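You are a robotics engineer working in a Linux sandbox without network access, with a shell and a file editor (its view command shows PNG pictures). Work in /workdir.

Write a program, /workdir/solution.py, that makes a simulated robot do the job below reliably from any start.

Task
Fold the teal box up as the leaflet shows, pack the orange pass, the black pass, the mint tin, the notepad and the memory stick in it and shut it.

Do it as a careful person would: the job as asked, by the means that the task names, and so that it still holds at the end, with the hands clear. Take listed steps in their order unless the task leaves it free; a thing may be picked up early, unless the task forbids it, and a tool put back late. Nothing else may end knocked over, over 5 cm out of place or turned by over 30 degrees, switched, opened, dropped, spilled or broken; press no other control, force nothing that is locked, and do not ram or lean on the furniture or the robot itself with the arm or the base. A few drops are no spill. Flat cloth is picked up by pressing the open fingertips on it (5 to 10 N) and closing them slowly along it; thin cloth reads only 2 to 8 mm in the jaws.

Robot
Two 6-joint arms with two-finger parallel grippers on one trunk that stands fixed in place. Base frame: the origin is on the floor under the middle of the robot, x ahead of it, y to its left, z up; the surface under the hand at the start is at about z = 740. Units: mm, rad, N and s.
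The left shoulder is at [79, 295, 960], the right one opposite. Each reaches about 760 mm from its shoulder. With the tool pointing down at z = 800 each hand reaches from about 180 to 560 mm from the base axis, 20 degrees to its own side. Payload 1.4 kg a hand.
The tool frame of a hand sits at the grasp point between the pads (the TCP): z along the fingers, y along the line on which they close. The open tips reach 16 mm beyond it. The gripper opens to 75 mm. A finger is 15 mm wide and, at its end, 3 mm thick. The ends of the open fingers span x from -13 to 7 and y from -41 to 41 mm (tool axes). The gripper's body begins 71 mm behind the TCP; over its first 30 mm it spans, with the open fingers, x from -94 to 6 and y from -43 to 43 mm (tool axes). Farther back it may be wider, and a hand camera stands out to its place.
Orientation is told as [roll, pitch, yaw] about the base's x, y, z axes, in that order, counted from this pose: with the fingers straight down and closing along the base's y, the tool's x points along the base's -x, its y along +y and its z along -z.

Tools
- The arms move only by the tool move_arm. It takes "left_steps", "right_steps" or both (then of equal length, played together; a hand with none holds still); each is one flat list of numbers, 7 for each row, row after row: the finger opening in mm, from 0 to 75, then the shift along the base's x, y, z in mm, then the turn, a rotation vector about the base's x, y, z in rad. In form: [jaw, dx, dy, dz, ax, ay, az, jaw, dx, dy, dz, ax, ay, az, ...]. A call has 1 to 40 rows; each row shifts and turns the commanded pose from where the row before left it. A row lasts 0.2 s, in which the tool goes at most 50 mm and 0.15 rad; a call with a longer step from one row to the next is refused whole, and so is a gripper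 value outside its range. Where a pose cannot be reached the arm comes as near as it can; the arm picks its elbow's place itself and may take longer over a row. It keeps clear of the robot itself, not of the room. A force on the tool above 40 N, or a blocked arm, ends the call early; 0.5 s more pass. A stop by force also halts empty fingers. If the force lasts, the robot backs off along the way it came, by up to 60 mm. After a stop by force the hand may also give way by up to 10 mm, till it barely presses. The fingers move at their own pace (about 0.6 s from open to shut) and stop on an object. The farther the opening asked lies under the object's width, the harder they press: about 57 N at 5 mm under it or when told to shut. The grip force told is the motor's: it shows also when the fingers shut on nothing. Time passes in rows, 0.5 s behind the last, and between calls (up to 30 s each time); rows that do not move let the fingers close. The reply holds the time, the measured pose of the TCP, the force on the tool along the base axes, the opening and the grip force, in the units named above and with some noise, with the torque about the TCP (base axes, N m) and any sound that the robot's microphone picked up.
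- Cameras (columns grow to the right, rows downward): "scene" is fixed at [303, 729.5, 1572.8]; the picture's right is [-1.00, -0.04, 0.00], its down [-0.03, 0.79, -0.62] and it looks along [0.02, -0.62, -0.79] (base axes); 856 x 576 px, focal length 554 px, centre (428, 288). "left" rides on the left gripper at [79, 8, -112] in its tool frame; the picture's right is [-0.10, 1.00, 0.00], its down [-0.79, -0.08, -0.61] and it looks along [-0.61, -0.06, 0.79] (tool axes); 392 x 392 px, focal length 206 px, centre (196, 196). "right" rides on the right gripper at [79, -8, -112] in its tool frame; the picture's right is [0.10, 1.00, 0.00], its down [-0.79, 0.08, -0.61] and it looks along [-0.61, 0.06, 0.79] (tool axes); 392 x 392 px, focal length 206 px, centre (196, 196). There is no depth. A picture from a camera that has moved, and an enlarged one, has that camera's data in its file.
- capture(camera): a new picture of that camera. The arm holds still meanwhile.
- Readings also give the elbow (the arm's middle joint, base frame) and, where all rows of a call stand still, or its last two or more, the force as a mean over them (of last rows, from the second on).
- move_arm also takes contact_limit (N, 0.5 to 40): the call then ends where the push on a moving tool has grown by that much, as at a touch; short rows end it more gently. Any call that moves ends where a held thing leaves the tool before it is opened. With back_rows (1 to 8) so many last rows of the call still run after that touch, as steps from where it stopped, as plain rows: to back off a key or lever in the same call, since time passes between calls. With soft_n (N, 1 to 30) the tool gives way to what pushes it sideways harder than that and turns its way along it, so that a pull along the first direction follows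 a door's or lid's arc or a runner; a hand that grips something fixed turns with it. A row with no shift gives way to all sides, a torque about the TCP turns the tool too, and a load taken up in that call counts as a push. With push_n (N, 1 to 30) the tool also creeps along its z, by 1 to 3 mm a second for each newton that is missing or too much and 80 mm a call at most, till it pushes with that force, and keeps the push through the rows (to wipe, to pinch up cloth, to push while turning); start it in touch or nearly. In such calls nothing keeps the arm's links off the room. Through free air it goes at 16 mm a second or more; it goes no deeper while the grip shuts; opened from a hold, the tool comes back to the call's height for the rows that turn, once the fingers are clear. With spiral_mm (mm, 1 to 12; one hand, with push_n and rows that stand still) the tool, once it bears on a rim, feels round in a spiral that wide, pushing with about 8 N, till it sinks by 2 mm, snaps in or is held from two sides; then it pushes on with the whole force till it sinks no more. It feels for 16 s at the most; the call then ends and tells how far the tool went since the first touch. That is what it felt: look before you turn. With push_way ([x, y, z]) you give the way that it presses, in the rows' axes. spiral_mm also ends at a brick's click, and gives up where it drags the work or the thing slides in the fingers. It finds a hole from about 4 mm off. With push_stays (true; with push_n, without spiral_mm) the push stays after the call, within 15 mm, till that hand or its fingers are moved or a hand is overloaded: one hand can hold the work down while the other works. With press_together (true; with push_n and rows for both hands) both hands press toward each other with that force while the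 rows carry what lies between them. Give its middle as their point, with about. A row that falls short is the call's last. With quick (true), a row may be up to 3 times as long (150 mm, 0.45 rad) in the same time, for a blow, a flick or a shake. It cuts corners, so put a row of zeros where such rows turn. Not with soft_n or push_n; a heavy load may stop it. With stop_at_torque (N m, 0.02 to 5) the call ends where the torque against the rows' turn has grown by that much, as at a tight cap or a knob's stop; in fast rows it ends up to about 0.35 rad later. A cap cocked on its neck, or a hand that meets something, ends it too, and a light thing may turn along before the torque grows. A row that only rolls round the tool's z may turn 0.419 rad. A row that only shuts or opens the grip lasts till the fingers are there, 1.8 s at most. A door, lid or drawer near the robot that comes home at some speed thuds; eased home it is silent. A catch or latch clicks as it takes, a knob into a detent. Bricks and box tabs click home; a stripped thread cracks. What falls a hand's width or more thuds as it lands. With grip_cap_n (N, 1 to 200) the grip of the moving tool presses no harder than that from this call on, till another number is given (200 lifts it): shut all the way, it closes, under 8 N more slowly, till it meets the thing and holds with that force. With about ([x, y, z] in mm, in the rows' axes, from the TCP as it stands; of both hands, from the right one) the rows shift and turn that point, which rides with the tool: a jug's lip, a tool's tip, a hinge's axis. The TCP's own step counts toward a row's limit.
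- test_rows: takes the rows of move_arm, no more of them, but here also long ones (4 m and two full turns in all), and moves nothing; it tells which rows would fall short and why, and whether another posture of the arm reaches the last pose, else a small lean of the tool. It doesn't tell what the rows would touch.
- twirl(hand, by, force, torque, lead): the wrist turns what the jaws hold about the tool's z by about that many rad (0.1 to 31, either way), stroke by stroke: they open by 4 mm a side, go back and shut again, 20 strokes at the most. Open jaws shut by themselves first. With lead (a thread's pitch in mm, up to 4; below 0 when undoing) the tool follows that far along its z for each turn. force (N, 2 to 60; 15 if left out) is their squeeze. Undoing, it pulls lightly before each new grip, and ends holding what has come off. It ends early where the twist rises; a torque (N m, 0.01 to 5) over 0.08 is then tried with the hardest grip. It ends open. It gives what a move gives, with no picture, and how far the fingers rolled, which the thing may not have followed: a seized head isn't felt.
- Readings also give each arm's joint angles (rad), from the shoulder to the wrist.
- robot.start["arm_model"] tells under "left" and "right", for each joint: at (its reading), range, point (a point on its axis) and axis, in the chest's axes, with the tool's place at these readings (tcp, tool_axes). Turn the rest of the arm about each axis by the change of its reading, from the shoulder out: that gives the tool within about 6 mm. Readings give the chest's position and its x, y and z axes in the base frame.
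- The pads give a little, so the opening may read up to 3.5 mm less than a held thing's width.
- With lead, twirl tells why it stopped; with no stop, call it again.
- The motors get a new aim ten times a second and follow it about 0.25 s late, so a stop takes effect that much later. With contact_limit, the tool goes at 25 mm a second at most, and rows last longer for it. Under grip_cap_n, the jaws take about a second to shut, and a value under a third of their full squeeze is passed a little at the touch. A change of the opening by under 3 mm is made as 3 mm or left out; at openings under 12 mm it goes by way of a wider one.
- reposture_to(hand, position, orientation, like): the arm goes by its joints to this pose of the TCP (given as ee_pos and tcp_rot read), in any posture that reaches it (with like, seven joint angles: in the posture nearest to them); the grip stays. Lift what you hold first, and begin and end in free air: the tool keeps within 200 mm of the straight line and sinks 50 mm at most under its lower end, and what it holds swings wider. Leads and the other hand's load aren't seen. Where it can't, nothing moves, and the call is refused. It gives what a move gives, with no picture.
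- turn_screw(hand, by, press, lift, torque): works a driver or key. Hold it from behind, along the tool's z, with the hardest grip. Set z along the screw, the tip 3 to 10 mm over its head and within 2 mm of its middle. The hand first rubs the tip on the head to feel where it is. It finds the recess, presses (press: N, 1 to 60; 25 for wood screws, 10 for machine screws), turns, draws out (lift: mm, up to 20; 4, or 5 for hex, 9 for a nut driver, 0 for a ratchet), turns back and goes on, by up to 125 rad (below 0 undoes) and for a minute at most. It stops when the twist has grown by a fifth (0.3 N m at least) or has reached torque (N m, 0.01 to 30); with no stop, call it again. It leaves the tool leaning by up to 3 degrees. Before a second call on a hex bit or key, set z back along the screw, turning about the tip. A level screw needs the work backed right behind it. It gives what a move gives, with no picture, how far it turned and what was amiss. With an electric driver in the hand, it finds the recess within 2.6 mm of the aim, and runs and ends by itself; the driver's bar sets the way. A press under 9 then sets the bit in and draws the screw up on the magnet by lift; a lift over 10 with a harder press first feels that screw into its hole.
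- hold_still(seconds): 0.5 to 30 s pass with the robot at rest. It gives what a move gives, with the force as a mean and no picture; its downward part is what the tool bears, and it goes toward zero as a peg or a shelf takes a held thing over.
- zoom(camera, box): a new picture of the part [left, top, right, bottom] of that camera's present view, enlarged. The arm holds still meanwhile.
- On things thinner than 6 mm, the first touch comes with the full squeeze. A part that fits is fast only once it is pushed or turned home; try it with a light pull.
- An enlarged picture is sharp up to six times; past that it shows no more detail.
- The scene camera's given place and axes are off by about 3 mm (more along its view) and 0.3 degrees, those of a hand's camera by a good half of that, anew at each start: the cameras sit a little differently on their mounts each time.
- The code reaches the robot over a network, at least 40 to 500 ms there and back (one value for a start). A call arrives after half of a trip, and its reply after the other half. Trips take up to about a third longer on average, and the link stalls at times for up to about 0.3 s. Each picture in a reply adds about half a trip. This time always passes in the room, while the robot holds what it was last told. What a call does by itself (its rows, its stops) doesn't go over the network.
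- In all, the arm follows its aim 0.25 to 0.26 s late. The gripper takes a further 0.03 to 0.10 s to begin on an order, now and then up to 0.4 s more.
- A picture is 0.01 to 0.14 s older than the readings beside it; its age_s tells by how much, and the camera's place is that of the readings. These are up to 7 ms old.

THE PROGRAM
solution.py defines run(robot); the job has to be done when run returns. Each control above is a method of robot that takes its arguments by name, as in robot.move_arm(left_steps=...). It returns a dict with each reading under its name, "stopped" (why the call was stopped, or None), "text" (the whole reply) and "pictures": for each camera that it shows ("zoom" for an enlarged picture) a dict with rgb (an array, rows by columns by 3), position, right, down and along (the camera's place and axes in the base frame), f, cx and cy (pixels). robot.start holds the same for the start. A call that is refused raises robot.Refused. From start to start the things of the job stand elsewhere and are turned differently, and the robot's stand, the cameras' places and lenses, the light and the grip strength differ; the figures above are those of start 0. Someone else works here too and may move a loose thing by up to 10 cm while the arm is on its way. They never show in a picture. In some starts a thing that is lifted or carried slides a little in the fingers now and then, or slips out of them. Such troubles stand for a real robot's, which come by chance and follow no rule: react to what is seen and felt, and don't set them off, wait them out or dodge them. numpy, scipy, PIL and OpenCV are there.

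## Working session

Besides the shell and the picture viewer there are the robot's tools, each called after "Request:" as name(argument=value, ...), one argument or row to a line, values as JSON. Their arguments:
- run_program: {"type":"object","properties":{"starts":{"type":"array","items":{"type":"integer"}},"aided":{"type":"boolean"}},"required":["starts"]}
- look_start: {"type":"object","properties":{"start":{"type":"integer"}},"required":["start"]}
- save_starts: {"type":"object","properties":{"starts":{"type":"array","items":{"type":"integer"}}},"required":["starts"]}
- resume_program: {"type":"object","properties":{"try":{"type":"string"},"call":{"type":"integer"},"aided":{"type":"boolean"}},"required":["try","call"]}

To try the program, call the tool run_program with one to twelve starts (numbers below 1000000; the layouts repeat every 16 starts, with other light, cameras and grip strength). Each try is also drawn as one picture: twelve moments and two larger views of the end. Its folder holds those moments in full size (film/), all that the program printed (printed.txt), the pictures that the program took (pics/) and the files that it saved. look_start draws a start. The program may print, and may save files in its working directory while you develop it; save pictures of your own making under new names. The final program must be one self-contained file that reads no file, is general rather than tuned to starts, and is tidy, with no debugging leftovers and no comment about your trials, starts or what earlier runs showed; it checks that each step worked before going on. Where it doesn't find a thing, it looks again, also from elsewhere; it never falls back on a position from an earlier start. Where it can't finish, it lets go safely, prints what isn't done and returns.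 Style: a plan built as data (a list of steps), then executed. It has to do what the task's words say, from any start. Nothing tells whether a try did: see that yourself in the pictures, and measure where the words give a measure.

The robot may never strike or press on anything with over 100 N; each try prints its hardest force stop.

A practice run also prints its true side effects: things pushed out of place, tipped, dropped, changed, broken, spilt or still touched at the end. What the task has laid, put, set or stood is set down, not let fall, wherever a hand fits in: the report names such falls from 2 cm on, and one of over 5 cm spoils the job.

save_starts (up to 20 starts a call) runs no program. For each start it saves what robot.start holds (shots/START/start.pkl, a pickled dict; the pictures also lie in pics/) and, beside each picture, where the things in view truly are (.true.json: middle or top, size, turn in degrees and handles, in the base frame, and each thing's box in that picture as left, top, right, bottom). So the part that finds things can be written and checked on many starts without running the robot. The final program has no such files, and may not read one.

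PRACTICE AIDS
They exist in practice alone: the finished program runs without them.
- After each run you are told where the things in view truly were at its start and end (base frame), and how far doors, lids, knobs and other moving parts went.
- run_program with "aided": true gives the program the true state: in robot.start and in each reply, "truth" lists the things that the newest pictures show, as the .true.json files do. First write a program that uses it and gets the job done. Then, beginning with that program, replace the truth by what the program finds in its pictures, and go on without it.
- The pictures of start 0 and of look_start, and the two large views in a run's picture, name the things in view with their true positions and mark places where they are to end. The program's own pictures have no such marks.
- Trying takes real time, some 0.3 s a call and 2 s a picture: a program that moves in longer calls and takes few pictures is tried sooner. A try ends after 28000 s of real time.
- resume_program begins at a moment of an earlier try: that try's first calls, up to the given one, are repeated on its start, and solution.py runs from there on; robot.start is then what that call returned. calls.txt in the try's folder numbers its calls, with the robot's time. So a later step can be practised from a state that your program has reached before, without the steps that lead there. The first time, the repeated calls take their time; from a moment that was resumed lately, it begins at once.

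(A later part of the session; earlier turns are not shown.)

```bash
cd /workdir; cp solution_127.py solution.py; cat dev/work.py
```

```text
# ---------------------------------------------------------------- getting the box and the hands ready

class Job:
    """The robot at its table."""

    def __init__(self, robot):
        self.body, self.room = Body(robot), Room(Box(HOME))
        self.hands = Hands(self.body, self.room)
        self.eyes = Eyes(self.hands)
        self.content, self.doubted = 0.0, HOME
        self.done, self.ahead, self.chosen, self.failed = [], [], [], []

    def settle(self, step):
        """The best strokes for a step. Where the arms lack room for it or for those ahead, the box is slid first."""
        for slides_left in range(4, -1, -1):
            box, tasks = Box(HOME, self.room.box.angles), []
            for coming in {id(coming): coming for coming in [step] + self.ahead}.values():
                tasks.append(coming.ways(box, self.room))
                box = box.folded(coming.result)
            for ways in filter(None, tasks[0]):
                ways.shun(self.failed)
            here = [self.hands.best(*task, self.room.box.frame @ inv(HOME)) for task in tasks]
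            score = min(map(score_of, here)) if self.room.safe(self.room.box.frame) > 0 else -1
            flat = self.room.box.angles["back wall"] < 6
            frame = self.better_place(tasks, score) if score < self.content and slides_left and flat else None
            say(" settle", np.round([h[0] for h in here], 2).tolist(), *[f"{s.hand[0]}{s.how}" for s in here[0][1]], "" if frame is None else xyyaw(frame))
            if frame is None:
                break
            self.slide(frame)
            self.content = 0.08 * slides_left
        if not here[0][1]:
            raise Trouble("the arms have no room")
        self.content, self.ahead, self.chosen = min(here[0][0] - 0.15, 0.3), [], [stroke.how for stroke in here[0][1]]
        return here[0][1]

    def path_to(self, frame):
        """The box's states on its way to a frame."""
        box, middle = self.room.box, pose((0, 110, 0))
        return [box] + [Box(step @ inv(middle), box.angles) for step in between(box.frame @ middle, frame @ middle, 40, 0.2, 2)]

    def better_place(self, tasks, score):
        """The frame at which the box best suits some tasks, if getting it there is worth it."""
        room, hands, options = self.room, self.hands, []
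        square = np.pi * np.round(yaw_of(room.box.frame) / np.pi)
        things = {name: footprint(name, frame) for name, frame in room.things.items() if frame[2, 3] == TABLE}
        for x, y, yaw in grid(range(335, 520, 20), range(-180, 181, 30), np.radians((-20, -10, 0, 10, 20))):
            frame = flat_pose(x, y, square + yaw)
            if room.safe(frame) > 20 and distance(room.box.frame, frame, 0) < 220 and distance(room.box.frame, frame) > 10:
                near = [name for name, points in things.items() if room.box.distances(put(room.box.frame @ inv(frame), points)).min() < 16]
                cost = 0.06 + distance(room.box.frame, frame, 250) / 1000 + 0.2 * len(near)
                options += [(1 - cost, cost, frame)] * ("leaflet" not in near)
        for ways in filter(None, sum(tasks, ())):
            options = [(min(hope, hands.hope(ways, frame @ inv(HOME)) - cost), cost, frame) for hope, cost, frame in options]
            options = [option for option in options if option[0] > max(score, -0.4)]
        best = (score, None)
        for k, (hope, cost, frame) in enumerate(sorted(options, key=score_of, reverse=True)):
            if hope < best[0] + 0.05 or k >= (16 if best[0] > 0.2 else 150):
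                break
            cleared = room.in_the_way(self.path_to(frame)[1:])
            for task in tasks:
                if hope > best[0] + 0.05:
                    hope = min(hope, hands.best(*task, frame @ inv(HOME), cleared)[0] - cost)
            if hope > best[0] + 0.05 and all(self.free_spots(name, self.path_to(frame)) for name in cleared):
                best = (hope, frame)
        return best[1]

    def slide(self, frame):
        """Slides the box to a frame, with one hand pressed on its floor and the other on its lid."""
        hands = self.hands
        for name in self.room.in_the_way(self.path_to(frame)[1:]):
            self.eyes.inspect(name)
            self.bring(name, self.path_to(frame))
        boxes = self.path_to(frame)
        score, pair = hands.best(presses("lid", grid((-60, 0, 60), (200, 275)), boxes, 9, 4),
                                 presses("floor", grid((-55, 0, 55), (-45, 10)), boxes, 9, 4), np.eye(4))
        say(" slide", round(score, 2), *[f"{s.hand[0]}{s.how}" for s in pair])
        if not pair or self.room.in_the_way(boxes[1:], 3):
            raise Trouble("the hands can't slide the box")
        hands.arrive({s.hand: s.come[0].pose for s in pair}, dict.fromkeys(HANDS, 0))
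        hands.together({s.hand: s.press[0].landing() for s in pair})
        for k in [*range(1, len(boxes)), -1, -1, -1]:
            ends = {s.hand: (hands.arm[s.hand].goal, s.press[k].pose) for s in pair}
            rows = max(distance(*poses, 0) for poses in ends.values()) // 8 + 1
            if k > 0 or max(np.hypot(*hands.lag(hand)[:2]) for hand in HANDS) > 4:
                for hand, arm in hands.arm.items():
                    arm.trim[:2] += np.clip(0.8 * hands.lag(hand)[:2], -10, 10)
                hands.together({s.hand: [s.press[k]._replace(pose=p, pace=12) for p in between(*ends[s.hand], 99, 9, rows)] for s in pair})
        for arm in hands.arm.values():
            arm.trim = np.zeros(6)
        hands.together({s.hand: [s.press[-1]._replace(push=s.press[0].push)] * 2 + s.press[-1].lifting() + [s.press[-1].hover(85)] for s in pair})
        self.room.box = boxes[-1]
        self.eyes.see()

    def approach(self, step):
        """Takes the hands over the start of a step's strokes, and gives the strokes as aimed by a look from there."""
        strokes = self.settle(step)
        for _ in range(3):
            planned, goals = self.room.box, {s.hand: s.come[0].pose for s in strokes}
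            far = lambda: max(distance(self.hands.arm[s.hand].goal, goals[s.hand]) for s in strokes) > 60
            unseen = far()
            self.hands.only(goals, {s.hand: s.jaw for s in strokes})
            if unseen:
                self.eyes.see()
            if np.abs(self.room.box.corners() - planned.corners()).max() > 14:
                strokes = self.settle(step)
            elif not far():
                break
        self.hands.only({s.hand: s.come[0].pose for s in strokes}, {s.hand: s.jaw for s in strokes})
        return [s.placed(s.hand, self.eyes.move_for(s.hand)) for s in strokes]

    def take_hold(self, step):
        """Has one hand hold the box and takes the other to its work."""
        work, hold = self.approach(step)
        point = hold.press[0]
        if hold.jaw:
            shut = point._replace(jaw=1)
            self.hands.follow(hold.hand, hold.come + [point.clear(FREE, 10)] * 2 + [shut.clear(FREE)] * 6 + [shut], grip_cap_n=20)
        else:
            self.hands.follow(hold.hand, hold.come + point.landing())
        self.hands.follow(work.hand, work.come)
        return work, hold

    def let_go(self, work, hold):
        self.hands.relax(work.hand, work.leave)
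        point = hold.press[0]
        self.hands.relax(hold.hand, ([point.clear(FREE)._replace(jaw=hold.jaw)] * 4 if hold.jaw else point.lifting()) + hold.come)

    def suited(self, name, frames, boxes, least):
        """The best of some frames for a thing, in easy reach and clear of the box in some states, each with a dislike."""
        room, spots = self.room, []
        for frame in frames:
            points = footprint(name, frame)
            others = min(off_block(points, thing, SIZES[other]).min() for other, thing in room.things.items() if other != name)
            from_box = min(box.distances(points).min() for box in boxes)
            if min(others, from_box) > least and frame[0, 3] >= max(room.edge + 40, 260) and room.span[0] <= frame[1, 3] <= room.span[1]:
                spots.append((frame, (max(130 - from_box, 0) + max(50 - others, 0) + max(stretch(frame) - 490, 0)) / 150 + abs(frame[0, 3] - 400) / 700))
        return sorted(spots, key=lambda spot: spot[1])[:5]

    def free_spots(self, name, boxes):
        """Frames on the table to which a thing may be carried, each with a dislike."""
        now = self.room.things[name]
        arm = self.hands.arm[nearer(now[:3, 3])]
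        places = grid(range(270, 565, 25), arm.side * np.arange(max(np.multiply(self.room.span, arm.side)), 150, -35))
        spots = []
        for turn in (0, -0.6, 0.6, np.pi / 2):
            frames = [flat_pose(*place, yaw_of(now) + turn + np.radians(bearing(arm, place) - bearing(arm, now[:, 3]))) for place in places]
            spots += [(frame, dislike + abs(turn) / 5) for frame, dislike in self.suited(name, [f for f in frames if stretch(f) < 520], boxes, 20)]
        return spots

    def bring(self, name, boxes=None):
        """Puts a thing where it is easy to take, clear of the box; one that no hand can grip is drawn along the table."""
        hands, room, frame = self.hands, self.room, self.room.things[name]
        boxes = boxes or [room.box.folded({"back wall": 0, "lid": 0})]
        if not self.carry(name, self.free_spots(name, boxes)) and frame[2, 3] == TABLE:
            goals = self.suited(name, [pose(80 * rot(turn * UP)[:, 0]) @ frame for turn in np.radians(range(0, 360, 30))], boxes, 8)[:3]
            heading = bearing(hands.arm[nearer(frame[:3, 3])], frame[:, 3])
            for work in hands.best(drags(room.box, name, frame, heading, goals).shun(self.failed), None, np.eye(4))[1] if goals else ():
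                say(" drag", name, work.how)
                hands.only({work.hand: work.come[0].pose}, {work.hand: 0})
                top, end = work.press
                hands.follow(work.hand, top.landing() + [end] + end.lifting() + [end.hover()])
                room.things[name] = pose(gap(top.pose, end.pose)[:3] * (1, 1, 0)) @ frame
                self.eyes.inspect(name)
                self.failed += [work.how] * int(distance(frame, room.things[name], 0) < 25)

    def carry(self, name, goals):
        """Carries a thing to one of some frames. Tells whether a hand had room for that."""
        hands, room, eyes = self.hands, self.room, self.eyes
        packed = {other: frame for other, frame in room.things.items() if frame[2, 3] > TABLE and other != name}
        ways = carries(room.box, name, room.things[name], goals, packed.items()) if goals else None
        strokes = hands.best(ways, None, np.eye(4), packed)[1] if ways else []
        if not strokes:
            return False
        (work,) = strokes
        hand, arm, (_, goal) = work.hand, hands.arm[work.hand], work.how
        say(" carry", name, hand, work.how[0], "lean", np.degrees(np.arccos(-work.take[0].pose[2, 2])).round(), xyyaw(goal).round())
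        take, up = self.pick(name, work)
        width, lay, over, other = arm.width, work.lay[0], work.over[0], hands.arm[OTHER[hand]]
        load = put(inv(take.pose), footprint(name, room.things[name]))
        path = hands.route(hand, up.pose, over.pose, width, balls(other, other.goal, 75)[0], load, [name])[1]
        if self.body.move({hand: [up._replace(pace=8)] + [Point(step, pace=25) for step in path] + [over]}):
            self.body.anchor(hand)
            lay, over, goal = take, up, room.things[name]
        elif goal[2, 3] > TABLE:
            planned = room.box.frame
            eyes.see(visits=0)
            goal, lay = room.box.frame @ inv(planned) @ goal, lay.placed(eyes.move_for(hand, planned))
        hands.follow(hand, [over, lay.clear(24 * UP, 10)])
        arm.trim[:2] += np.clip(hands.lag(hand)[:2], -4, 4)
        hands.follow(hand, [lay.clear(9 * UP, 6), lay._replace(pace=3), lay])
        if arm.width < width - 9:
            raise Trouble(f"the {name} slipped out")
        room.things[name] = goal
        room.laid.add(name)
        lay = lay.clear(-UP * min(hands.lag(hand)[2] + 1, 0))
        hands.follow(hand, [lay] + [lay._replace(jaw=arm.width + 8)] * 4)
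        hands.follow(hand, [lay.clear(20 * UP, 6), over, over.hover(95)._replace(jaw=75)])
        view = eyes.take(hand)
        for other in packed:
            eyes.spot(other, view)
        if not eyes.spot(name, view):
            eyes.inspect(name)
        return True

    def pick(self, name, work):
        """Grips a thing after a last look at it. Gives the point of the grip, and one above it."""
        hands, room, (width, _) = self.hands, self.room, work.how
        planned = room.things[name]
        hands.only({work.hand: work.come[0].pose}, {work.hand: 75})
        likeness = self.eyes.spot(name, self.eyes.take(work.hand), 0.5)
        seen = min((room.things[name] @ pose(r=rot(half * UP)) for half in (0, np.pi)), key=lambda frame: distance(frame, planned))
        stayed = distance(seen, planned, 50) < 15
        if likeness < 0.8:
            # A poor match can only confirm the place; failing that, it takes two close looks that agree.
            stayed = likeness and distance(seen, planned, 0) < 10 or distance(self.doubted, planned, 0) < 10
            seen = self.doubted = room.things[name] = planned
        if not stayed:
            raise Trouble(f"the {name} may have moved")
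        take, up = (point.placed(seen @ inv(planned)) for point in work.take + work.come)
        wide = min(width + (10 if seen[2, 3] > TABLE else 24), 75)
        room.laid.discard(name)
        hands.follow(work.hand, [point._replace(jaw=wide) for point in (up, up, take.clear(22 * UP), take.clear(FREE, 4), take.clear(FREE))])
        hands.follow(work.hand, [take.clear(FREE)._replace(jaw=0)] * 7, grip_cap_n=10)
        say("  grip", hands.arm[work.hand].width, hands.lag(work.hand).round())
        held = hands.arm[work.hand].width
        on_its_side = name in TIPPY and abs(held - SIZES[name][2]) < 2
        if abs(held - width) > 7 and not on_its_side:
            raise Trouble(f"the {name} isn't gripped as meant")
        return take, up if seen[2, 3] > TABLE else take.hover(36)


# ---------------------------------------------------------------- the steps

@dataclass
class Step:
    """Something to do to a part of the box, or to a thing. Ahead counts the later steps that the box's place should suit too."""
    name: str
    peak: float = 0
    enough: float = 0
    ahead: int = 0
    tries, slack = 6, 6

    @property
    def names(self):
        return FRONT[1:] if self.name == "wall top" else (self.name,)

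    @property
    def result(self):
        return dict.fromkeys(self.names, (rest_after(self.peak) + 4) / len(self.names))

    @property
    def ranges(self):
        return {self.names: (0, rest_after(self.peak) + 16)}

    def lack(self, room):
        """By how much the step falls short of being done."""
        return self.enough - sum(room.box.angles[name] for name in self.names)

    def check(self, job, expected):
< truncated lines 262-451 >
...d, arm = job.hands, work.hand, job.hands.arm[work.hand]
        hands.follow(hand, work.roll, grip_cap_n=20)
        say("  roll", arm.width, *map(tangle, FRONT), hands.lag(hand).round())
        for again in (False, True, True) if np.hypot(*hands.lag(hand)[:2]) < 11 else ():
            if 14 <= arm.width < 30 or not again:
                hands.follow(hand, [work.pinch[0]._replace(jaw=arm.width + 12)] * 4 * again + work.pinch[:1] * 4, grip_cap_n=36)
                say("  swung", arm.width, *map(tangle, FRONT), hands.lag(hand).round())
                hands.follow(hand, work.pinch[1:] * 3)
                say("  pinch", arm.width, *map(tangle, FRONT), hands.lag(hand).round())
        if arm.width < 14 and hands.lag(hand)[2] > -27:
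            hands.follow(hand, [work.pinch[1]._replace(jaw=13)] * 3)
            hands.follow(hand, work.tilt)
            self.seat(hands, arm, work.seat[0])
        else:
            work.leave = [work.roll[-1].clear(FREE)._replace(jaw=75)] * 4 + work.come[:1]
        job.let_go(work, hold)
        self.check(job, {self.name: 55, "wall top": 50, "inner wall": 50})

    def seat(self, hands, arm, point):
        """Presses the wall's top till the tabs click, while a light grip keeps them over their slots."""
        def press(jaw, cap):
            raised = point.clear(5 * UP, 6)
            hands.follow(arm.hand, [raised] + [raised._replace(jaw=13)] * 3 + [raised._replace(jaw=jaw)] * 5, grip_cap_n=cap)
            hands.follow(arm.hand, [point._replace(push=-force * UP) for force in (0, 24, 24, 28, 28, 31, 31, 0)])
            say("  seat", jaw, arm.width, arm.squeeze, *map(tangle, FRONT), hands.body.heard)

        for jaw, cap in [(6.5, 12), (8.8, 36), (0, 12)] * 4:
            if hands.body.heard.count("click") < 2:
                press(jaw, cap)
        press(10, 36)

    def check(self, job, expected):
        if "click" in job.body.heard:
            job.room.box = job.room.box.folded(LATCHED)
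            job.eyes.see()
        else:
            super().check(job, expected)
            if job.room.box.angles[self.name] > 80:
                job.room.box = job.room.box.folded({"wall top": 60, "inner wall": 95})


class RaiseBack(Step):
    """One hand takes the lid by a wing and draws it up, and the back wall with it, so that its crease gives."""
    result = {"back wall": 14, "lid": -3}
    ranges = {"back wall": (0, 45)}

    def ways(self, box, room):
        crease, strokes = box.creases[self.name], []
        for wing, last in grid(("left lid wing", "right lid wing"), (0, 12, 24)):
            def point(back, pull, jaw):
                state = box.folded({self.name: back})
                r = leaning(crease, 180, np.interp(back, (0, 80), (-15, last)), 0)
                spot = put(state.poses[wing], (30, 8 if "left" in wing else -8, 0))
                return Point(at(spot, r, (0, 0, 6)), state.poses["lid"][:3, :3] @ (pull, 0, pull), 8, state, FREE, jaw)
            first, end = point(box.angles[self.name], 0, 28), point(22, 0, 28)
            lift = [point(back, pull, 1) for back, pull in ((15, 2), (30, 2), (45, 2), (self.peak, 2), (40, 0), (22, 0))]
            strokes.append(Stroke(28, [wing], (24 - last) / 150, (wing, last), come=[first.clear(-60 * first.pose[:3, 2]), first],
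                                  lift=lift, leave=[end] * 4 + [end.clear(-70 * end.pose[:3, 2])]))
        return Ways(strokes), floor_holds(box, lift[3].box, 20, grid((-60, 0, 60), (-35, 0)))

    def do(self, job):
        work, hold = job.take_hold(self)
        job.hands.follow(work.hand, [work.come[-1]._replace(jaw=1)] * 5, grip_cap_n=20)
        job.hands.follow(work.hand, work.lift)
        job.let_go(work, hold)
        self.check(job, self.result)


class StandBack(Step):
    """One hand pushes the lid till the back wall stands upright, and keeps it there a while; the other holds the box down."""
    result = {"back wall": 42, "lid": 0}
    ranges = {"back wall": (10, 70), "lid": (-10, 20)}
    names = ("back wall", "lid")

    def ways(self, box, room):
        # The fingertips have to get under the lid's end, so they aim low.
        strokes, box = [], box.folded({self.name: min(box.angles[self.name], RaiseBack.result[self.name])})
        for dislike, how, _, come, swing in lid_pushes(box, lid_path(box)[:-2]):
            strokes.append(Stroke(0, LID, dislike, how, come=come, swing=swing, leave=[point.clear(FREE, 10) for point in (come + swing)[::-1]]))
        overhanging = box.folded({self.name: 90, "lid": 19})
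        return Ways(strokes), floor_holds(box, overhanging, 20, grid((-60, 0, 60), (-58, -45)))

    def do(self, job):
        work, hold = job.take_hold(self)
        job.hands.follow(work.hand, work.swing)
        job.body.wait(5)
        say("  stood", lstate(), job.hands.lag(work.hand).round())
        job.let_go(work, hold)
        self.check(job, self.result)


@dataclass
class Fetch:
    """A thing that lies at the end of the arms' reach is put nearer."""
    name: str
    ahead, tries, slack, result = 0, 5, 6, {}

    def lack(self, room):
        return float(stretch(room.things[self.name]) > 535)

    def do(self, job):
        job.eyes.inspect(self.name)
        job.bring(self.name)
        job.eyes.inspect(self.name)

    def check(self, job, expected):
        job.eyes.see()
        job.eyes.inspect(self.name)


@dataclass
class Pack(Fetch):
    """A hand lays a thing on the box's floor, at a place and a yaw of the box's axes, clear of the lid's wings and flap."""
    place: tuple
    yaw: float
    tries = 8

    def goals(self, frame):
        return [(frame @ pose((*self.place, CARD), rot(np.radians(self.yaw + half) * UP)), 0) for half in (0, 180)]

    def ways(self, box, room):
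        goals = self.goals(box.frame)
        return carries(box, self.name, goals[0][0], goals[:1], hands=[nearer(room.things[self.name][:3, 3])]), None

    def lack(self, room):
        u, v, _ = put(inv(room.box.frame), footprint(self.name, room.things[self.name])).T
        return max(np.abs(u).max() - 94, -76 - v.min(), v.max() - 88, self.name not in room.laid)

    def do(self, job):
        def spare(frame):
            points = footprint(self.name, self.goals(frame)[0][0])
            return min([6] + [off_block(points, room.things[other], size).min() for other in room.laid - {self.name} for size in blocks(other)])

        room = job.room
        job.eyes.inspect(self.name)
        frames = [room.box.frame @ pose((aside, 0, 0)) for aside in range(-6, 7, 2)]
        if not job.carry(self.name, self.goals(max(frames, key=lambda frame: spare(frame) - distance(frame, room.box.frame) / 3))):
            job.bring(self.name)


class Shut(Step):
    """One hand pushes the back wall up and the lid over; the other holds the front wall, then tucks the flap in behind it."""
    result = dict.fromkeys((*LID, "left back ear", "right back ear"), 91)
    ranges = {("back wall", "lid"): (0, 184), "back wall": (0, 92), "lid": (-10, 94)}
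    names, tries = ("back wall", "lid"), 4

    def ways(self, box, room):
        return Ways(list(self.swings(box))), Ways(list(self.tucks(box)))

    def swings(self, box):
        back, lid = box.angles["back wall"], box.angles["lid"]
        bent = [(back, lid, 145), (max(back, 70), lid, 145), (92, 58, 145), (91, 58, 110)]
        steps, behind, palm = (lid_path(box), 50, ()) if lid < 12 else (bent, 130, ("palm",))
        for dislike, how, point, come, swing in lid_pushes(box, steps + [(90, 57, 60)], behind):
            shut = [point(90, angle, 60)._replace(pace=3) for angle in (65, 67, 72, 76, 81, 86, 91)]
            yield Stroke(0, LID + palm, dislike, how, come=come, swing=swing, lower=shut[:5], shut=shut[5:])

    def tucks(self, box):
        front = box.creases["front wall"]
        # the fingertips' place before the front wall and their height, their push, their pace
        path = ((16, 70, 0, 10), (26, 109, 0, 10), (5, 107, 0, 6), (-16.5, 90, 3.5, 6), (-15, 75, 3, 3), (-13.5, 64, 3, 3),
                (-12, 61, 2, 2.5), (8, 66.5, 0, 4), (58, 98, 0, 15))
        for how in grid((-90, 90), (-18, 0, 18), (-45, 0, 45)):
            yaw, tilt, along = how
            r = leaning(front, yaw, -47, tilt)
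            press = Point(tiptoe(put(front, (-3.6, along, 55.5)), r), -15 * UP, 8, box)
            points = [Point(at(put(front, (out, along, height)), r), -force * front[:3, 0], pace, box) for out, height, force, pace in path]
            yield Stroke(0, (*FRONT, "left front ear", "right front ear"), abs(tilt) / 100 + abs(along) / 500, how,
                         come=[press.hover(100)], rise=points[:2], tuck=points[2:7], leave=points[7:], press=[press])

    def do(self, job):
        work, hold = job.take_hold(self)
        hands = job.hands
        hands.follow(work.hand, work.swing)
        say("  swing", lstate(), hands.lag(work.hand).round())
        tucked = hands.lag(work.hand)[2] > -18 and self.tuck(job, work, hold)
        hands.follow(hold.hand, hold.leave)
        if tucked:
            hands.follow(work.hand, work.shut + [work.shut[-1]._replace(push=-10 * UP)] * 2)
            job.body.wait(12)
            say("  91", lstate(), hands.lag(work.hand).round())
            hands.relax(work.hand, work.shut[-1].lifting())
        hands.relax(work.hand, [point.clear(FREE) for point in (work.come + work.swing)[::-1]])
        self.check(job, self.result if tucked else {"back wall": 35, "lid": 30})

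    def tuck(self, job, work, hold):
        """Brings the lid down while a finger pushes the flap in, the farther the longer it stands on the wall. Tells if it went in."""
        def sunk():
            return hands.lag(work.hand)[2] > max(-6, hands.lag(hold.hand)[2] - 12)

        hands, arm = job.hands, job.hands.arm[work.hand]
        job.room.box = job.room.box.folded({"back wall": 90, "lid": 57})
        job.eyes.see({"lid": (48, 66)}, visits=0)
        plate, late = job.room.box.poses["lid"], np.radians(np.clip(56.5 - job.room.box.angles["lid"], -5, 3))
        work.lower, work.shut = ([point.placed(pose(113 * late * plate[:3, 2])) for point in part] for part in (work.lower, work.shut))
        hands.follow(hold.hand, [hold.press[0].clear(3 * UP)] + hold.rise)
        for lid, flap in zip(work.lower, hold.tuck):
            hands.together({work.hand: [lid], hold.hand: [flap]})
            if hands.lag(work.hand)[2] < -1 and lid.box.angles["lid"] < 74:
                arm.trim[2] = max(arm.trim[2] + hands.lag(work.hand)[2] - 1, -12)
                hands.follow(work.hand, [lid])
            say("  tuck", lstate(), hands.lag(work.hand).round(), hands.lag(hold.hand).round())
        for more in range(4, 29, 4):
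            if not sunk():
                hands.together({work.hand: [work.lower[2]], hold.hand: [flap.placed(pose(more * unit(flap.push)))] * 2})
                hands.follow(work.hand, [lid])
                say("  more", lstate(), hands.lag(work.hand).round(), hands.lag(hold.hand).round())
        if sunk():
            return True
        hands.relax(work.hand, work.swing[-1:])
        return False


class PressHome(Step):
    """One hand presses the shut lid straight down and, if the box hangs over the table's edge, draws it on by the lid."""
    result, ranges, tries, slack, pressed = {}, Shut.ranges, 3, 60, False

    def overhang(self, room):
        return room.edge - room.box.corners()[..., 0].min() - self.enough

    def lack(self, room):
        return max(self.overhang(room), not self.pressed)

    def ways(self, box, room):
        away, overhang, height = room.box.frame[0, :3], self.overhang(room), LENGTH["back wall"]
        if overhang <= 0:
            return presses("lid", grid((-40, 0, 40), [0]), [box], 9, 0, height), None
        after = Box(box.frame @ pose(min(overhang + 30, 120) * away), box.angles)
        return presses("lid", [reach * away[:2] for reach in (40, 60)], [box, after], 9, 5, height), None

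    def do(self, job):
        (work,) = job.approach(self)
        start, end = work.press[0], work.press[-1]
        job.hands.follow(work.hand, work.come + start.landing() + [end, end._replace(push=start.push)])
        say("  drawn", lstate(), job.hands.lag(work.hand).round())
        job.hands.follow(work.hand, end.lifting() + [end.hover(120)])
        self.pressed = True
        self.check(job, self.result)


PACKING = [
    Pack("orange pass", place=(-55, -21), yaw=0),
    Pack("black pass", place=(55, -21), yaw=0),
    Pack("mint tin", place=(-37, 56), yaw=0),
    Pack("notepad", place=(39, 56), yaw=0),
    Pack("memory stick", place=(0, -10), yaw=90),
]
EARS = [
    Push("left front ear", peak=142, enough=74, ahead=1),
    Push("left back ear", peak=158, enough=87),
    Push("right front ear", peak=137, enough=74, ahead=1),
    Push("right back ear", peak=158, enough=87),
]
WINGS = [
    Fold("right lid wing", peak=157, enough=87),
    Fold("left lid wing", peak=161, enough=87),
]
# A step that comes a second time is looked at afresh, and done again only if it has come undone.
PLAN = [
    *[Fetch(step.name) for step in PACKING],
    Fold("right side", peak=112, enough=50, ahead=1),
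    Push("right side", peak=155, enough=86),
    Fold("left side", peak=112, enough=50, ahead=1),
    Push("left side", peak=155, enough=86),
    *EARS,
    Fold("wall top", peak=112, enough=48, ahead=6),
    *EARS,
    RaiseFront("front wall", peak=80, enough=25),
    RollIn("front wall", enough=265),
    *WINGS,
    Fold("lid flap", peak=133, enough=72),
    *WINGS,
    RaiseBack("back wall", peak=58, enough=8, ahead=12),
    StandBack("back wall", enough=28),
    *PACKING,
    *PACKING,
    Shut("lid", enough=174),
    PressHome("lid", enough=12),
    Shut("lid", enough=170),
]


def run(robot):
    job, plan = Job(robot), copy.deepcopy(PLAN)
    try:
        job.eyes.survey()
        execute(job, plan)
    except Exception as trouble:
        print(f"Not done: {', '.join(f'{type(step).__name__} {step.name}' for step in plan)}; {trouble}.")
        job.hands.retreat()


def execute(job, plan):
    """Takes the steps off the plan as they get done."""
    while plan:
        step = plan[0]
        if stage(job, plan): return  # DEV
        job.content, job.failed = 0.55, []
        job.ahead = [coming for coming in plan[1:1 + step.ahead] if coming not in job.done]
        doubtful = step in job.done
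        for _ in range(step.tries):
            try:
                if doubtful:
                    step.check(job, {})
                if step.lack(job.room) <= 0:
                    break
                doubtful = False
                step.do(job)
            except Trouble:
                say("TROUBLE", sys.exc_info()[1])
                doubtful = True
                job.failed += job.chosen
                job.hands.retreat()
        if step.lack(job.room) > step.slack:
            raise Trouble(f"the {step.name} doesn't stay as it should")
        job.done.append(plan.pop(0))
    job.hands.only()
```

```bash
cd /workdir; sed -n 258,455p dev/work.py
```

```text
        """By how much the step falls short of being done."""
        return self.enough - sum(room.box.angles[name] for name in self.names)

    def check(self, job, expected):
        job.room.box = job.room.box.folded(expected)
        angles = job.room.box.angles
        job.eyes.see({names: limits for names, limits in self.ranges.items() if angles.get(names, 0) < limits[1] + 30})


class Fold(Step):
    """One hand lifts a short panel by its edge, stroke by stroke, and then bends it over."""
    tries, squeezes = 20, (12, 15, 9, 18)

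    def ways(self, box, room):
        strokes, flat = [], box.folded(dict.fromkeys(self.names, 0))
        straight = [y for x, y in PANELS[self.names[-1]][3] if x == LENGTH[self.names[-1]]]
        for how in grid((-90, 90), (-20, -12, 0, 12, 20), (-26, -13, 0, 13, 26) if self.name == "wall top" else (-40, -20, 0, 20, 40)):
            fingers = Straddle(flat, self.name, *how)
            jaw = fingers.length + 14
            land = fingers.land(6, jaw)[-1]
            bend = fingers.rocking(14, jaw)[2:5:2] + [fingers.pry(14, jaw - 4)[-1], fingers.over(12, 120)]
            bend += [fingers.over(44, 125), fingers.over(44, self.peak)] * (self.peak > 120)
            if min(straight) + 10 < fingers.along < max(straight) - 10:
                strokes.append(Stroke(jaw, [PANELS[self.name][0], *self.names], abs(fingers.lean) / 40 + abs(fingers.along) / 1000, how,
                                      come=[land.hover(80)], bend=[land] + bend))
        return Ways(strokes), None

    def do(self, job):
        (work,) = job.approach(self)
        fingers = Straddle(Box(work.move @ HOME, job.room.box.angles), self.name, *work.how)
        rest = (self.lift if fingers.angle < 52 else self.bend)(job.hands, job.hands.arm[work.hand], fingers)
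        job.hands.follow(work.hand, [Point(job.hands.arm[work.hand].goal).hover(70)] + work.come)
        self.check(job, dict.fromkeys(self.names, max(rest, fingers.angle) / len(self.names)))

    def lift(self, hands, arm, fingers):
        back, flat = 14, fingers.angle < 8
        width = back + fingers.span
        *down, met = fingers.meet(back, width)
        hands.follow(arm.hand, down)
        shift = (NUDGE - hands.trace(arm.hand, met, 2)) * met.way
        arm.trim, fingers.box = np.zeros(6), Box(pose(shift) @ fingers.box.frame, fingers.box.angles)
        self.squeezes = self.squeezes[1:] + self.squeezes[:1]
        for less in (0, 3.2, 6.4):
            stand = fingers.point(back, -3.5 if flat else -1, width - less, press=24 if flat else 21, thrust=3)
            hands.follow(arm.hand, [stand] + [stand._replace(jaw=stand.jaw - 3.2)] * 2, grip_cap_n=self.squeezes[-1] if flat else 15)
            say("  stand", np.linalg.norm(shift).round(1), round(width), arm.width, arm.squeeze, hands.lag(arm.hand).round(), hands.body.reply[arm.hand + "_contact_force"])
            if arm.squeeze > 4 or not flat:
                break
        widths = [round(width), arm.width]  # DEV
        for _ in range(0 if flat else 5):
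            if back + 0.6 * fingers.length < arm.width < width + 1:
                width = arm.width - 2
                hands.follow(arm.hand, fingers.rocking(back, arm.width))
                widths.append(arm.width)  # DEV
        upright = arm.width <= back + 0.74 * fingers.length
        if upright:
            hands.follow(arm.hand, [fingers.point(back, -1, width, thrust=2, squeeze=5) for width in np.arange(arm.width, back + 3, -4)])
            widths.append(arm.width)  # DEV
        hands.follow(arm.hand, fingers.pry(back, arm.width, 24 if flat else 19))
        if arm.squeeze > 3:
            hands.body.wait(5)
        say("  lift", *widths, arm.width, "G", hands.body.reply[arm.hand + "_grip_force"])
        hands.follow(arm.hand, fingers.release(back, 27, arm.width, min(back + fingers.span + 13, 75)))
        return rest_after(112 if upright else fingers.angle + 35)

    def bend(self, hands, arm, fingers):
        back = min(46, 66 - fingers.span)
        closing = [fingers.point(back, 0, width, squeeze=1) for width in np.arange(70, back + 2, -5)]
        over = [fingers.over(back, angle) for angle in np.arange(self.peak, 89, -6)]
        hands.follow(arm.hand, fingers.land(back, 75) + closing + over[::-1] + over[:1] * 2, grip_cap_n=18)
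        hands.body.wait(9)
        say("  bend", arm.width, tangle(self.name), "G", hands.body.reply[arm.hand + "_grip_force"])
        hands.follow(arm.hand, over[1::2] + fingers.release(back, 0, back + 2, 75))
        self.peak = min(self.peak + 3, 172)
        return rest_after(self.peak)


class Push(Step):
    """One hand pushes an ear or a raised side far over and keeps it there a while; the other holds the box."""

    @property
    def ears(self):
        return [name for name, panel in PANELS.items() if panel[0] == self.name]

    @property
    def result(self):
        return super().result | (dict.fromkeys(self.ears, -30) or {PANELS[self.name][0]: 86})

    @property
    def ranges(self):
        bent_back = self.ears or [self.name.replace("front", "back")]
        return dict.fromkeys(bent_back, (-55, 15)) | {self.name: (-45 * ("ear" in self.name), 110)}

    def ways(self, box, room):
        name, strokes = self.name, []
        if "ear" in name:
            box = box.folded({PANELS[name][0]: 85})
            holds = wall_holds(box, PANELS[name][0])
            options = [(tool(yaw, *lean), (40, np.sign(box.poses[name][2, 1]) * 4), lean[0] / 150, (yaw, *lean))
                       for yaw, lean in grid(range(0, 360, 45), [(0, 0)] + grid((18, 28), range(0, 360, 45)))]
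        else:
            holds = floor_holds(box, box.folded({name: self.peak}))
            options = [(leaning(box.creases[name], yaw, -lean, tilt), (40, along), (abs(tilt) + abs(lean - 10)) / 150 + abs(abs(yaw) - 90) / 300, (yaw, lean, tilt, along))
                       for yaw, lean, tilt, along in grid((-120, -90, -60, 60, 90, 120), (-10, 0, 10, 20), (-18, 0, 18), (-45, 0, 45))]
        for r, spot, dislike, how in options:
            push = pushing(box, name, self.peak, r, spot)
            after = sprung(box, push[-1].box)
            back = [point.clear(FREE, 10) for point in pushing(after.folded({name: after.angles[name] - 10}), name, self.peak, r, spot, 3)[2::-1]]
            first, last = (point.clear(-14 * unit(point.way * (1, 1, 0))) for point in (push[0], back[-1]))
            strokes.append(Stroke(0, [name], dislike, how, come=[first.hover(85), first], push=push, leave=back + [last, last.hover(85)]))
        return Ways(strokes), holds

    def do(self, job):
        work, hold = job.take_hold(self)
        job.hands.follow(work.hand, work.push[:-2])
        job.hands.trace(work.hand, work.push[-2])
        job.hands.trace(work.hand, work.push[-1], 1)
        job.body.wait(11)
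        say("  push", self.peak, tangle(self.name), "trim", job.hands.arm[work.hand].trim[:3].round())
        job.let_go(work, hold)
        self.check(job, self.result)
        if self.lack(job.room) < 15:
            self.peak = min(self.peak + 4 + self.lack(job.room), 168)


class RaiseFront(Step):
    """One hand takes the inner wall and draws the front wall up by it."""
    ranges = {"front wall": (0, 90), FRONT[1:]: (10, 120)}

    def ways(self, box, room):
        crease, strokes = box.creases[self.name], []
        front, slope = box.angles[self.name], sum(box.angles[name] for name in FRONT)
        for how in grid((-90, 90), (-18, 0, 18), (-25, 0, 25), (105, 115, 125)):
            yaw, tilt, along, last = how

            def point(front, slope, pull, jaw):
                state = box.folded({self.name: front} | dict.fromkeys(FRONT[1:], (slope - front) / 2))
                grip = at(put(state.poses["inner wall"], (34, along, 0)), leaning(crease, yaw, slope - 90, tilt))
                return Point(grip, state.poses[self.name][:3, :3] @ (pull / 2, 0, pull), 6, state, state.poses[self.name][:3, 2], jaw)
            first, end = point(front, slope, 0, 26), point(self.result[self.name], 90, 0, 26)
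            lift = [point(angle, np.interp(angle, (0, self.peak), (90, last)), 4, 1) for angle in np.linspace(front, self.peak, 6)[1:]]
            above = first.clear(-45 * first.pose[:3, 2])
            strokes.append(Stroke(26, FRONT, abs(tilt) / 100 + (125 - last) / 150, how, come=[above.hover(), above], reach=[first],
                                  lift=lift, leave=[end._replace(jaw=1)] + [end] * 4 + [end.hover(115)]))
        return Ways(strokes), floor_holds(box, lift[-1].box, 20)

    def do(self, job):
        work, hold = job.take_hold(self)
        job.hands.follow(work.hand, work.reach + [work.reach[0]._replace(jaw=1)] * 5 + work.lift[:-1], grip_cap_n=20)
        job.hands.trace(work.hand, work.lift[-1], 2)
        say("  front", *map(tangle, FRONT), job.hands.arm[work.hand].width)
        job.let_go(work, hold)
        self.check(job, self.result)


class RollIn(Step):
    """One finger rolls the inner wall over the ears while the other backs the front wall; the palm presses the tabs home."""
    result, names, tries = LATCHED, FRONT, 9
    ranges = {"front wall": (20, 95), FRONT[1:]: (30, 170)}

    def ways(self, box, room):
        crease, strokes = box.creases[self.name], []
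        outward, done = crease[:3, 0], box.folded(self.result)
        front, least = box.angles[self.name], box.angles["wall top"] + box.angles["inner wall"]
        # the front wall's angle, the bend of its top, the spot on the inner wall, the tool's lean, the other finger's gap and its push
        steps = [(front, least, 22, 36, 45, 0), ((front + 66) / 2, (least + 96) / 2, 24, 36, 45, 0), (66, 96, 26, 36, 42, 0),
                 (68, 96, 27, 36, 30, 0), (70, 96, 28, 36, 20, 0), (72, 95, 28, 36, 10, 0), (76, 92, 28, 36, 0, 4), (90, 80, 28, 36, 0, 6),
                 (90, 100, 28, 26, 0, 3), (89, 118, 28, 15, 1, 0), (90, 135, 33, 8, 2, 0), (90, 148, 40, -2, 1, 0), (90, 153, 46, -11, 0, 0)]
        for yaw in (-90, 90):
            side, roll = np.sign(leaning(crease, yaw, 0, 0)[:, 0] @ crease[:3, 1]), []
            for angle, bend, spot, lean, slack, backing in steps if least < 150 else [(90, least, 40, 0, 25, 0), steps[-1]]:
                bend = max(bend, least if least > 150 else min(least, 184 - angle))
                state = box.folded({self.name: angle, "wall top": bend / 2, "inner wall": bend / 2})
                r, normal = leaning(crease, yaw, -lean, 0), state.poses["inner wall"][:3, 2]
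                tip = put(state.poses["inner wall"], (spot, side * 45, -CARD / 2))
                across = r[:, 1] * np.sign(r[:, 1] @ outward)
                wall = state.poses[self.name]
                to_rim = put(wall, (LENGTH[self.name], 0, -CARD / 2)) - tip
                width = min(max(to_rim @ across, to_rim @ wall[:3, 2] / min(across @ wall[:3, 2], -0.3)) + slack, 75)
                heel = vec(-np.clip(20 * r[2, 0], -6, 6), -np.sign(r[:, 1] @ outward) * (width / 2 + 3 * np.clip((110 - bend) / 40, 0, 1)), 16)
                push = np.clip((bend - least) / 10, 0, 5) * (normal if slack > 5 else normal * UP) - backing * outward
                roll.append(Point(at(tip, r, heel), push, 5, state, normal, width))
            # the fingertips' place and height, their swing outward and along the wall, the pace, the jaws
            astride = [Point(at(put(crease, (out, side * 45, height)), leaning(crease, yaw, swing, side * tilt)), FREE, pace, done, FREE, jaw, PALM)
                       for out, height, swing, tilt, pace, jaw in ((0, 12, 11, 0, 3, 6.5), (-3.4, 10, 0, 0, 1, 6.5), (-3.4, 14, 0, 0, 6, 13),
                       (-3.4, 18, 0, 10, 6, 13), (-3.4, 23, 0, 21, 6, 13), (-3.4, 18, 0, 21, 6, None), (-3.4, 24, 0, 21, 6, 24))]
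            first = roll[0].clear(-15 * roll[0].way * (1, 1, 0))
            strokes.append(Stroke(75, (*FRONT, "left front ear", "right front ear", "palm"), 0, (yaw,), come=[first.hover(125), first], roll=roll,
                                  pinch=astride[:2], tilt=astride[2:5], seat=astride[5:6], leave=astride[6:] * 3 + [astride[6].hover(95)]))
        return Ways(strokes), floor_holds(box, done)

    def do(self, job):
        work, hold = job.take_hold(self)
        hands, hand, arm = job.hands, work.hand, job.hands.arm[work.hand]
        hands.follow(hand, work.roll, grip_cap_n=20)
        say("  roll", arm.width, *map(tangle, FRONT), hands.lag(hand).round())
        for again in (False, True, True) if np.hypot(*hands.lag(hand)[:2]) < 11 else ():
            if 14 <= arm.width < 30 or not again:
```

```bash
cd /workdir; cat dev/look.py; cat dev/box.py
```

```text
# ---------------------------------------------------------------- looking

class Eyes:
    """Keeps the room as the cameras show it."""

    def __init__(self, hands):
        self.hands, self.body, self.room = hands, hands.body, hands.room
        self.wide = View(self.body.robot.start["pictures"]["scene"])
        self.off = dict.fromkeys(HANDS, np.eye(4))

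    def take(self, camera, points=None):
        """A picture that is ready for matching; the scene's is enlarged to some points."""
        crop = None
        if camera == "scene" and points is not None:
            px, size = self.wide.project(points).reshape(-1, 2), vec(*self.wide.teal.shape[::-1])
            half = size * np.clip(((np.ptp(px, axis=0) + 50) / size).max(), 0.25, 1) / 2
            middle = np.clip((px.min(0) + px.max(0)) / 2, half, size - half)
            crop = np.r_[middle - half, middle + half].round().tolist()
        view = self.body.look(camera, crop)
        keep(self.hands, camera, view)  # DEV
        prepare(view, [balls(arm, arm.now(), arm.width)[0] for arm in self.body.arm.values()], self.room.box)
        view.camera = camera
        if camera == "scene":
            view.pivot, view.spread = view.pose[:3, 3].copy(), np.repeat((0.5, 0.0008), 3)
        else:
            view.pivot, view.spread = put(self.body.arm[camera].now(), TIP), np.repeat((1.8, 0.007), 3)
        return view

    def visit(self, hand, target, away=220, swing=0):
        """Takes a hand to where its camera sees a point from above, and gives that picture; None where it can't."""
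        arm, options = self.hands.arm[hand], []
        for yaw, lean, more in grid((0, -25, 25, -50, 50, -80, 80), (0, 15, 30, 45), (0, 50, 110)):
            heading = bearing(arm, target)
            goal = looking(arm, target, tool(heading + swing + yaw, lean, heading), away + more)
            centres, inside = balls(arm, goal, 75)
            room = min(1, self.room.score(centres, inside), box_room(centres, self.room.box) / 3)
            options.append((room - abs(yaw) / 300 - lean / 150 - more / 400, room, goal))
        _, room, goal = max(options, key=score_of)
        if room < 0.3:
            return None
        other = self.hands.arm[OTHER[hand]]
        crowded = apart(balls(arm, goal, 75)[0], balls(other, other.goal, 75)[0]).min() < 70
        (self.hands.only if crowded else self.hands.arrive)({hand: goal}, {hand: 75})
        return self.take(hand)

    def survey(self):
        """Finds the blank, the errors of the scene camera and of the arms, the leaflet and the loose things."""
        for camera in ("scene", *HANDS) * 2:
            self.hands.only()
            view = self.take(camera) if camera == "scene" else self.visit(camera, vec(400, 0, TABLE), 400)
            blank, share = find_blank(view) if view else (None, 0)
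            if share < 0.25:
                continue
            self.room.box = blank
            self.hands.only()
            view = self.take("scene", blank.corners())
            self.room.box = blank = locate(view, blank if camera == "scene" else search(blank, [view], {}), (0.01, 1e-5))[0]
            self.body.scene = locate(view, blank, (3, 0.005))[1] @ self.body.scene
            world(blank)  # DEV
            ahead = [self.calibrate(hand) for hand in HANDS]
            if all(ahead):
                break
        else:
            raise Trouble("the flat box wasn't found")
        leaflet = find_leaflet(ahead + [self.take("scene")], blank)
        if leaflet is not None:
            self.room.things["leaflet"] = leaflet
        self.seek(list(LOOKS))
        for name in LOOKS:
            self.inspect(name)
        self.room.edge = min(blank.frame[0, 3] - 160, *(frame[0, 3] - 30 for frame in self.room.things.values()))
        across = [frame[1, 3] for frame in self.room.things.values()]
        self.room.span = min(across) - 60, max(across) + 60
        say("survey edge", round(self.room.edge), *[f"{k[:3]}{xyyaw(f).round()}" for k, f in self.room.things.items()])

    def calibrate(self, hand):
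        """Learns an arm's errors from pictures of the flat blank. If they agree, gives a picture of what lies beyond it."""
        arm, shots, view = self.hands.arm[hand], [], None
        for goal in survey_poses(arm, self.room):
            self.hands.arrive({hand: goal}, {hand: 75})
            shot = self.take(hand)
            edges = match_outline(shot, self.room.box)
            if edges:
                shots.append((shot, edges))
                if len(shots) in (1, 3):
                    fit_arm(arm, shots)
        while len(shots) > 4 and not view:
            misfit = fit_arm(arm, shots)
            shots.pop(misfit.argmax())
            if misfit.max() < 0.8:
                self.hands.arrive({hand: pose((330, 230 * arm.side, 1010), tool(-20 * arm.side, 48, -20 * arm.side))})
                view = self.take(hand)
        self.hands.only()
        return view

    def spot(self, name, view, least=0.68, misses=()):
        """Notes where a picture shows a thing; places of misses count less. Gives the likeness, or 0 where that is too little.
        Among the box's shadows, a poor match can only confirm the place at which the thing was laid."""
        known, options = self.room.things.get(name), [(0, None)]
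        for likeness, frame in candidates(view, name, self.room.box) if view else ():
            if likeness > 0.8 or name not in self.room.laid or min(frame[2, 3], known[2, 3]) == TABLE:
                options.append((likeness - 0.07 * sum(distance(frame, miss, 0) < 30 for miss in misses), frame))
            elif distance(frame, known, 0) < 25:
                options.append((likeness + 0.15, known))
        likeness, frame = max(options, key=score_of)
        if likeness > least:
            self.room.things[name] = frame
        if view: spotted(name, view, likeness, frame)  # DEV
        return likeness * (likeness > least)

    def seek(self, names, misses=()):
        """Looks for things from more and more places, till all are found."""
        def pictures():
            self.hands.only(jaws=dict.fromkeys(HANDS, 75))
            yield from map(self.take, ("scene", *HANDS))
            box = self.room.box
            for hand in HANDS:
                yield self.visit(hand, box.frame[:3, 3], 280)
            for (x, y), (hand, arm) in grid([(560, 400), (330, 420), (560, 120), (280, 120), (450, 600)], self.hands.arm.items()):
                yield self.visit(hand, vec(x, y * arm.side, TABLE), 330)

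        for view in pictures():
            names = [name for name in names if not self.spot(name, view, misses=misses)]
            if not names:
                return
        raise Trouble(f"the {' and the '.join(names)} can't be found")

    def inspect(self, name):
        """Finds a thing, and makes sure of it by a close look."""
        misses = []
        for _ in range(6):
            likeness = 0
            for swing in (0, 40, -40):
                place = self.room.things[name][:3, 3]
                if likeness <= 0.78 and (likeness or misses or not swing):
                    likeness = self.spot(name, self.visit(nearer(place), place, 200, swing), likeness or 0.68) or likeness
            if likeness:
                return
            misses.append(self.room.things[name])
            self.seek([name], misses[1:])
        raise Trouble(f"the {name} can't be made out")

    def see(self, ranges=None, visits=4):
        """Brings the box up to date. Ranges are the limits of the angles that may have changed much."""
        ranges, box = ranges or {}, self.room.box
        loose = [name for names in ranges for name in np.atleast_1d(names)]
        fast = {"back wall", "lid", *["front wall"] * int(box.angles["front wall"] < 3)} - set(loose) | set(LATCHED if box.latched else ())
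        spread = np.r_[25, 25, 8, [0.2 if name in fast else 25 if name in loose else 1.5 if abs(box.angles[name]) < 3 else 3 for name in NAMES[1:]]]
        near = [hand for hand, arm in self.body.arm.items() if distance(arm.goal, self.hands.park[hand]) > 50]
        views = [self.take(camera, box.corners()) for camera in near + ["scene"]]
        for visit in range(visits + 1):
            found, covariance, corrections, sought, seen = fit(search(box, views, ranges), box, spread, views)
            unsure = [names for names in ranges if not settled(found, np.atleast_1d(names), covariance, sought, seen)]
            lost = seen.sum() < max(40, 0.5 * sought.sum())
            saw(found, views, ranges, covariance, corrections, sought, seen)  # DEV
            self.room.box = found
            if visit == visits or not lost and (not unsure or visit >= 2):
                break
            panel = "floor" if lost else np.atleast_1d(unsure[0])[-1]
            target = found.corners()[NAMES.index(panel)].mean(0)
            view = self.visit((nearer(target), OTHER[nearer(target)])[visit % 2], target, 290 if lost else 210, 40 * (visit // 2))
            views += [view] * bool(view)
        self.off |= {view.camera: inv(correction) for view, correction in zip(views, corrections)}

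    def move_for(self, hand, planned=HOME):
        """What takes strokes from where they were planned to the box, as this hand has to aim at it."""
        return self.off[hand] @ self.room.box.frame @ inv(planned)


def settled(box, names, covariance, sought, seen):
    """Whether the pictures tell well enough how far these creases are folded together."""
    pick = np.isin(NAMES, names)
    weights, angle = np.r_[0, 0, pick], sum(box.angles[name] for name in names)
    matters = 1 if "ear" in names[0] or angle > 40 else 0.5
    return np.sqrt(weights @ covariance @ weights) * matters < 3.5 and seen[pick].sum() >= 0.4 * sought[pick].sum()


def bearing(arm, point):
    return np.degrees(np.arctan2(point[1] - 300 * arm.side, point[0] - 60))


def stretch(frame):
    """How far a place lies from the nearer shoulder."""
    return np.hypot(frame[0, 3] - 60, abs(frame[1, 3]) - 300)


def nearer(point):
    return "left" if point[1] > 0 else "right"

# ---------------------------------------------------------------- the box

def _mirrored(half):
    return half + [(x, -y) for x, y in half[::-1]]


_SIDE = _mirrored([(0, 88.3), (52.5, 88.3)])
_EAR = [(0, 23.8), (59.4, 23.8), (59.4, -14), (39.2, -23.8), (0, -23.8)]
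_WING = [(0, 80), (10, 77.7), (19.5, 71.7), (27, 62.7), (36, 47.2), (44.2, 32.2), (44.2, -61.5), (0, -78.5)]
_flip = lambda outline: [(x, -y) for x, y in outline[::-1]]
# Each panel: its parent, the middle of its crease and its heading in the parent's axes, and its outline in its own
# axes (x away from the crease, z toward the inside of the box).
PANELS = {
    "floor": (None, (0, 0), 0, _mirrored([(-106.6, 91.6), (106.6, 91.6)])),
    "left side": ("floor", (-106.6, 0), 180, _SIDE),
    "right side": ("floor", (106.6, 0), 0, _SIDE),
    "left front ear": ("left side", (26.7, 88.3), 90, _EAR),
    "right front ear": ("right side", (26.7, -88.3), -90, _flip(_EAR)),
    "left back ear": ("left side", (26.7, -88.3), -90, _flip(_EAR)),
    "right back ear": ("right side", (26.7, 88.3), 90, _EAR),
    "front wall": ("floor", (0, -91.6), -90, _mirrored([(0, 108), (53.4, 108)])),
    "wall top": ("front wall", (53.4, 0), 0, _mirrored([(0, 103.5), (6.7, 103.5)])),
    "inner wall": ("wall top", (6.7, 0), 0, _mirrored([(0, 103.5), (50.3, 100.3)])),
    "back wall": ("floor", (0, 91.7), 90, _mirrored([(0, 108), (52.8, 108)])),
    "lid": ("back wall", (52.8, 0), 0, _mirrored([(0, 102), (173.2, 102)])),
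    "left lid wing": ("lid", (86.7, 102), 90, _WING),
    "right lid wing": ("lid", (86.7, -102), -90, _flip(_WING)),
    "lid flap": ("lid", (173.2, 0), 0, _mirrored([(0, 97.3), (43.8, 85.2)])),
}
NAMES = list(PANELS)
BOUNDS = np.array([[[*np.min(p[3], 0), -CARD / 2], [*np.max(p[3], 0), CARD / 2]] for p in PANELS.values()])
LENGTH = dict(zip(NAMES, BOUNDS[:, 1, 0]))
CORNERS = np.array([np.resize([(x, y, z) for x, y in panel[3] for z in (-1, 1)], (16, 3)) for panel in PANELS.values()])
HOME = flat_pose(0, 0, 0)
FRONT = ("front wall", "wall top", "inner wall")
LID = ("back wall", "lid", "lid flap", "left lid wing", "right lid wing")
LATCHED = dict.fromkeys(("front wall", "left side", "right side", "left front ear", "right front ear"), 89.5) | {"wall top": 80, "inner wall": 100}


class Box:
    """Where the box stands, and how far each crease is folded (degrees)."""

    def __init__(self, frame, angles=None):
        self.frame = frame
        self.angles = dict.fromkeys(NAMES, 0.0) | (angles or {})
        self.creases, self.poses = {}, {}
        for name, (parent, (x, y), heading, _) in PANELS.items():
            base = self.poses[parent] if parent else frame @ pose((0, 0, CARD / 2))
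            self.creases[name] = base @ pose((x, y, 0), rot((0, 0, np.radians(heading))))
            self.poses[name] = self.creases[name] @ pose(r=rot((0, -np.radians(self.angles[name]), 0)))
        self.stack = np.array(list(self.poses.values()))
        self.known = {}

    def folded(self, angles):
        angles = self.angles | angles
        key = tuple(angles.values())
            self.known[key] = Box(self.frame, angles)

    @property
    def latched(self):
        return self.angles["wall top"] + self.angles["inner wall"] > 175

    def local(self, points):
        """Each point in each panel's axes."""
        r = self.stack[:, :3, :3]
        return (points @ np.hstack(r)).reshape(*points.shape[:-1], -1, 3) - np.einsum("pj,pjk->pk", self.stack[:, :3, 3], r)

    def corners(self):
        return CORNERS @ np.swapaxes(self.stack[:, :3, :3], 1, 2) + self.stack[:, None, :3, 3]

    def distances(self, points):
        """From each point to each panel."""
        beyond = np.maximum(np.abs(self.local(points) - BOUNDS.mean(1)) - np.ptp(BOUNDS, axis=1) / 2, 0)
        return np.sqrt(np.einsum("...k,...k", beyond, beyond))


def rest_after(peak):
    """The angle to which a crease springs back."""
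    return np.interp(peak, (14, 130, 150, 170), (0, 69.5, 84, 92))


def moment(box, name, angle):
    """What it takes (N mm) to hold a crease at an angle."""
    low, high = BOUNDS[NAMES.index(name), :, 1]
    return 0.023 * (high - low) * (angle - max(box.angles[name], rest_after(angle)))


def sprung(box, loaded):
    """The box after a load is gone."""
    return box.folded({name: max(box.angles[name], rest_after(angle)) for name, angle in loaded.angles.items()})
```

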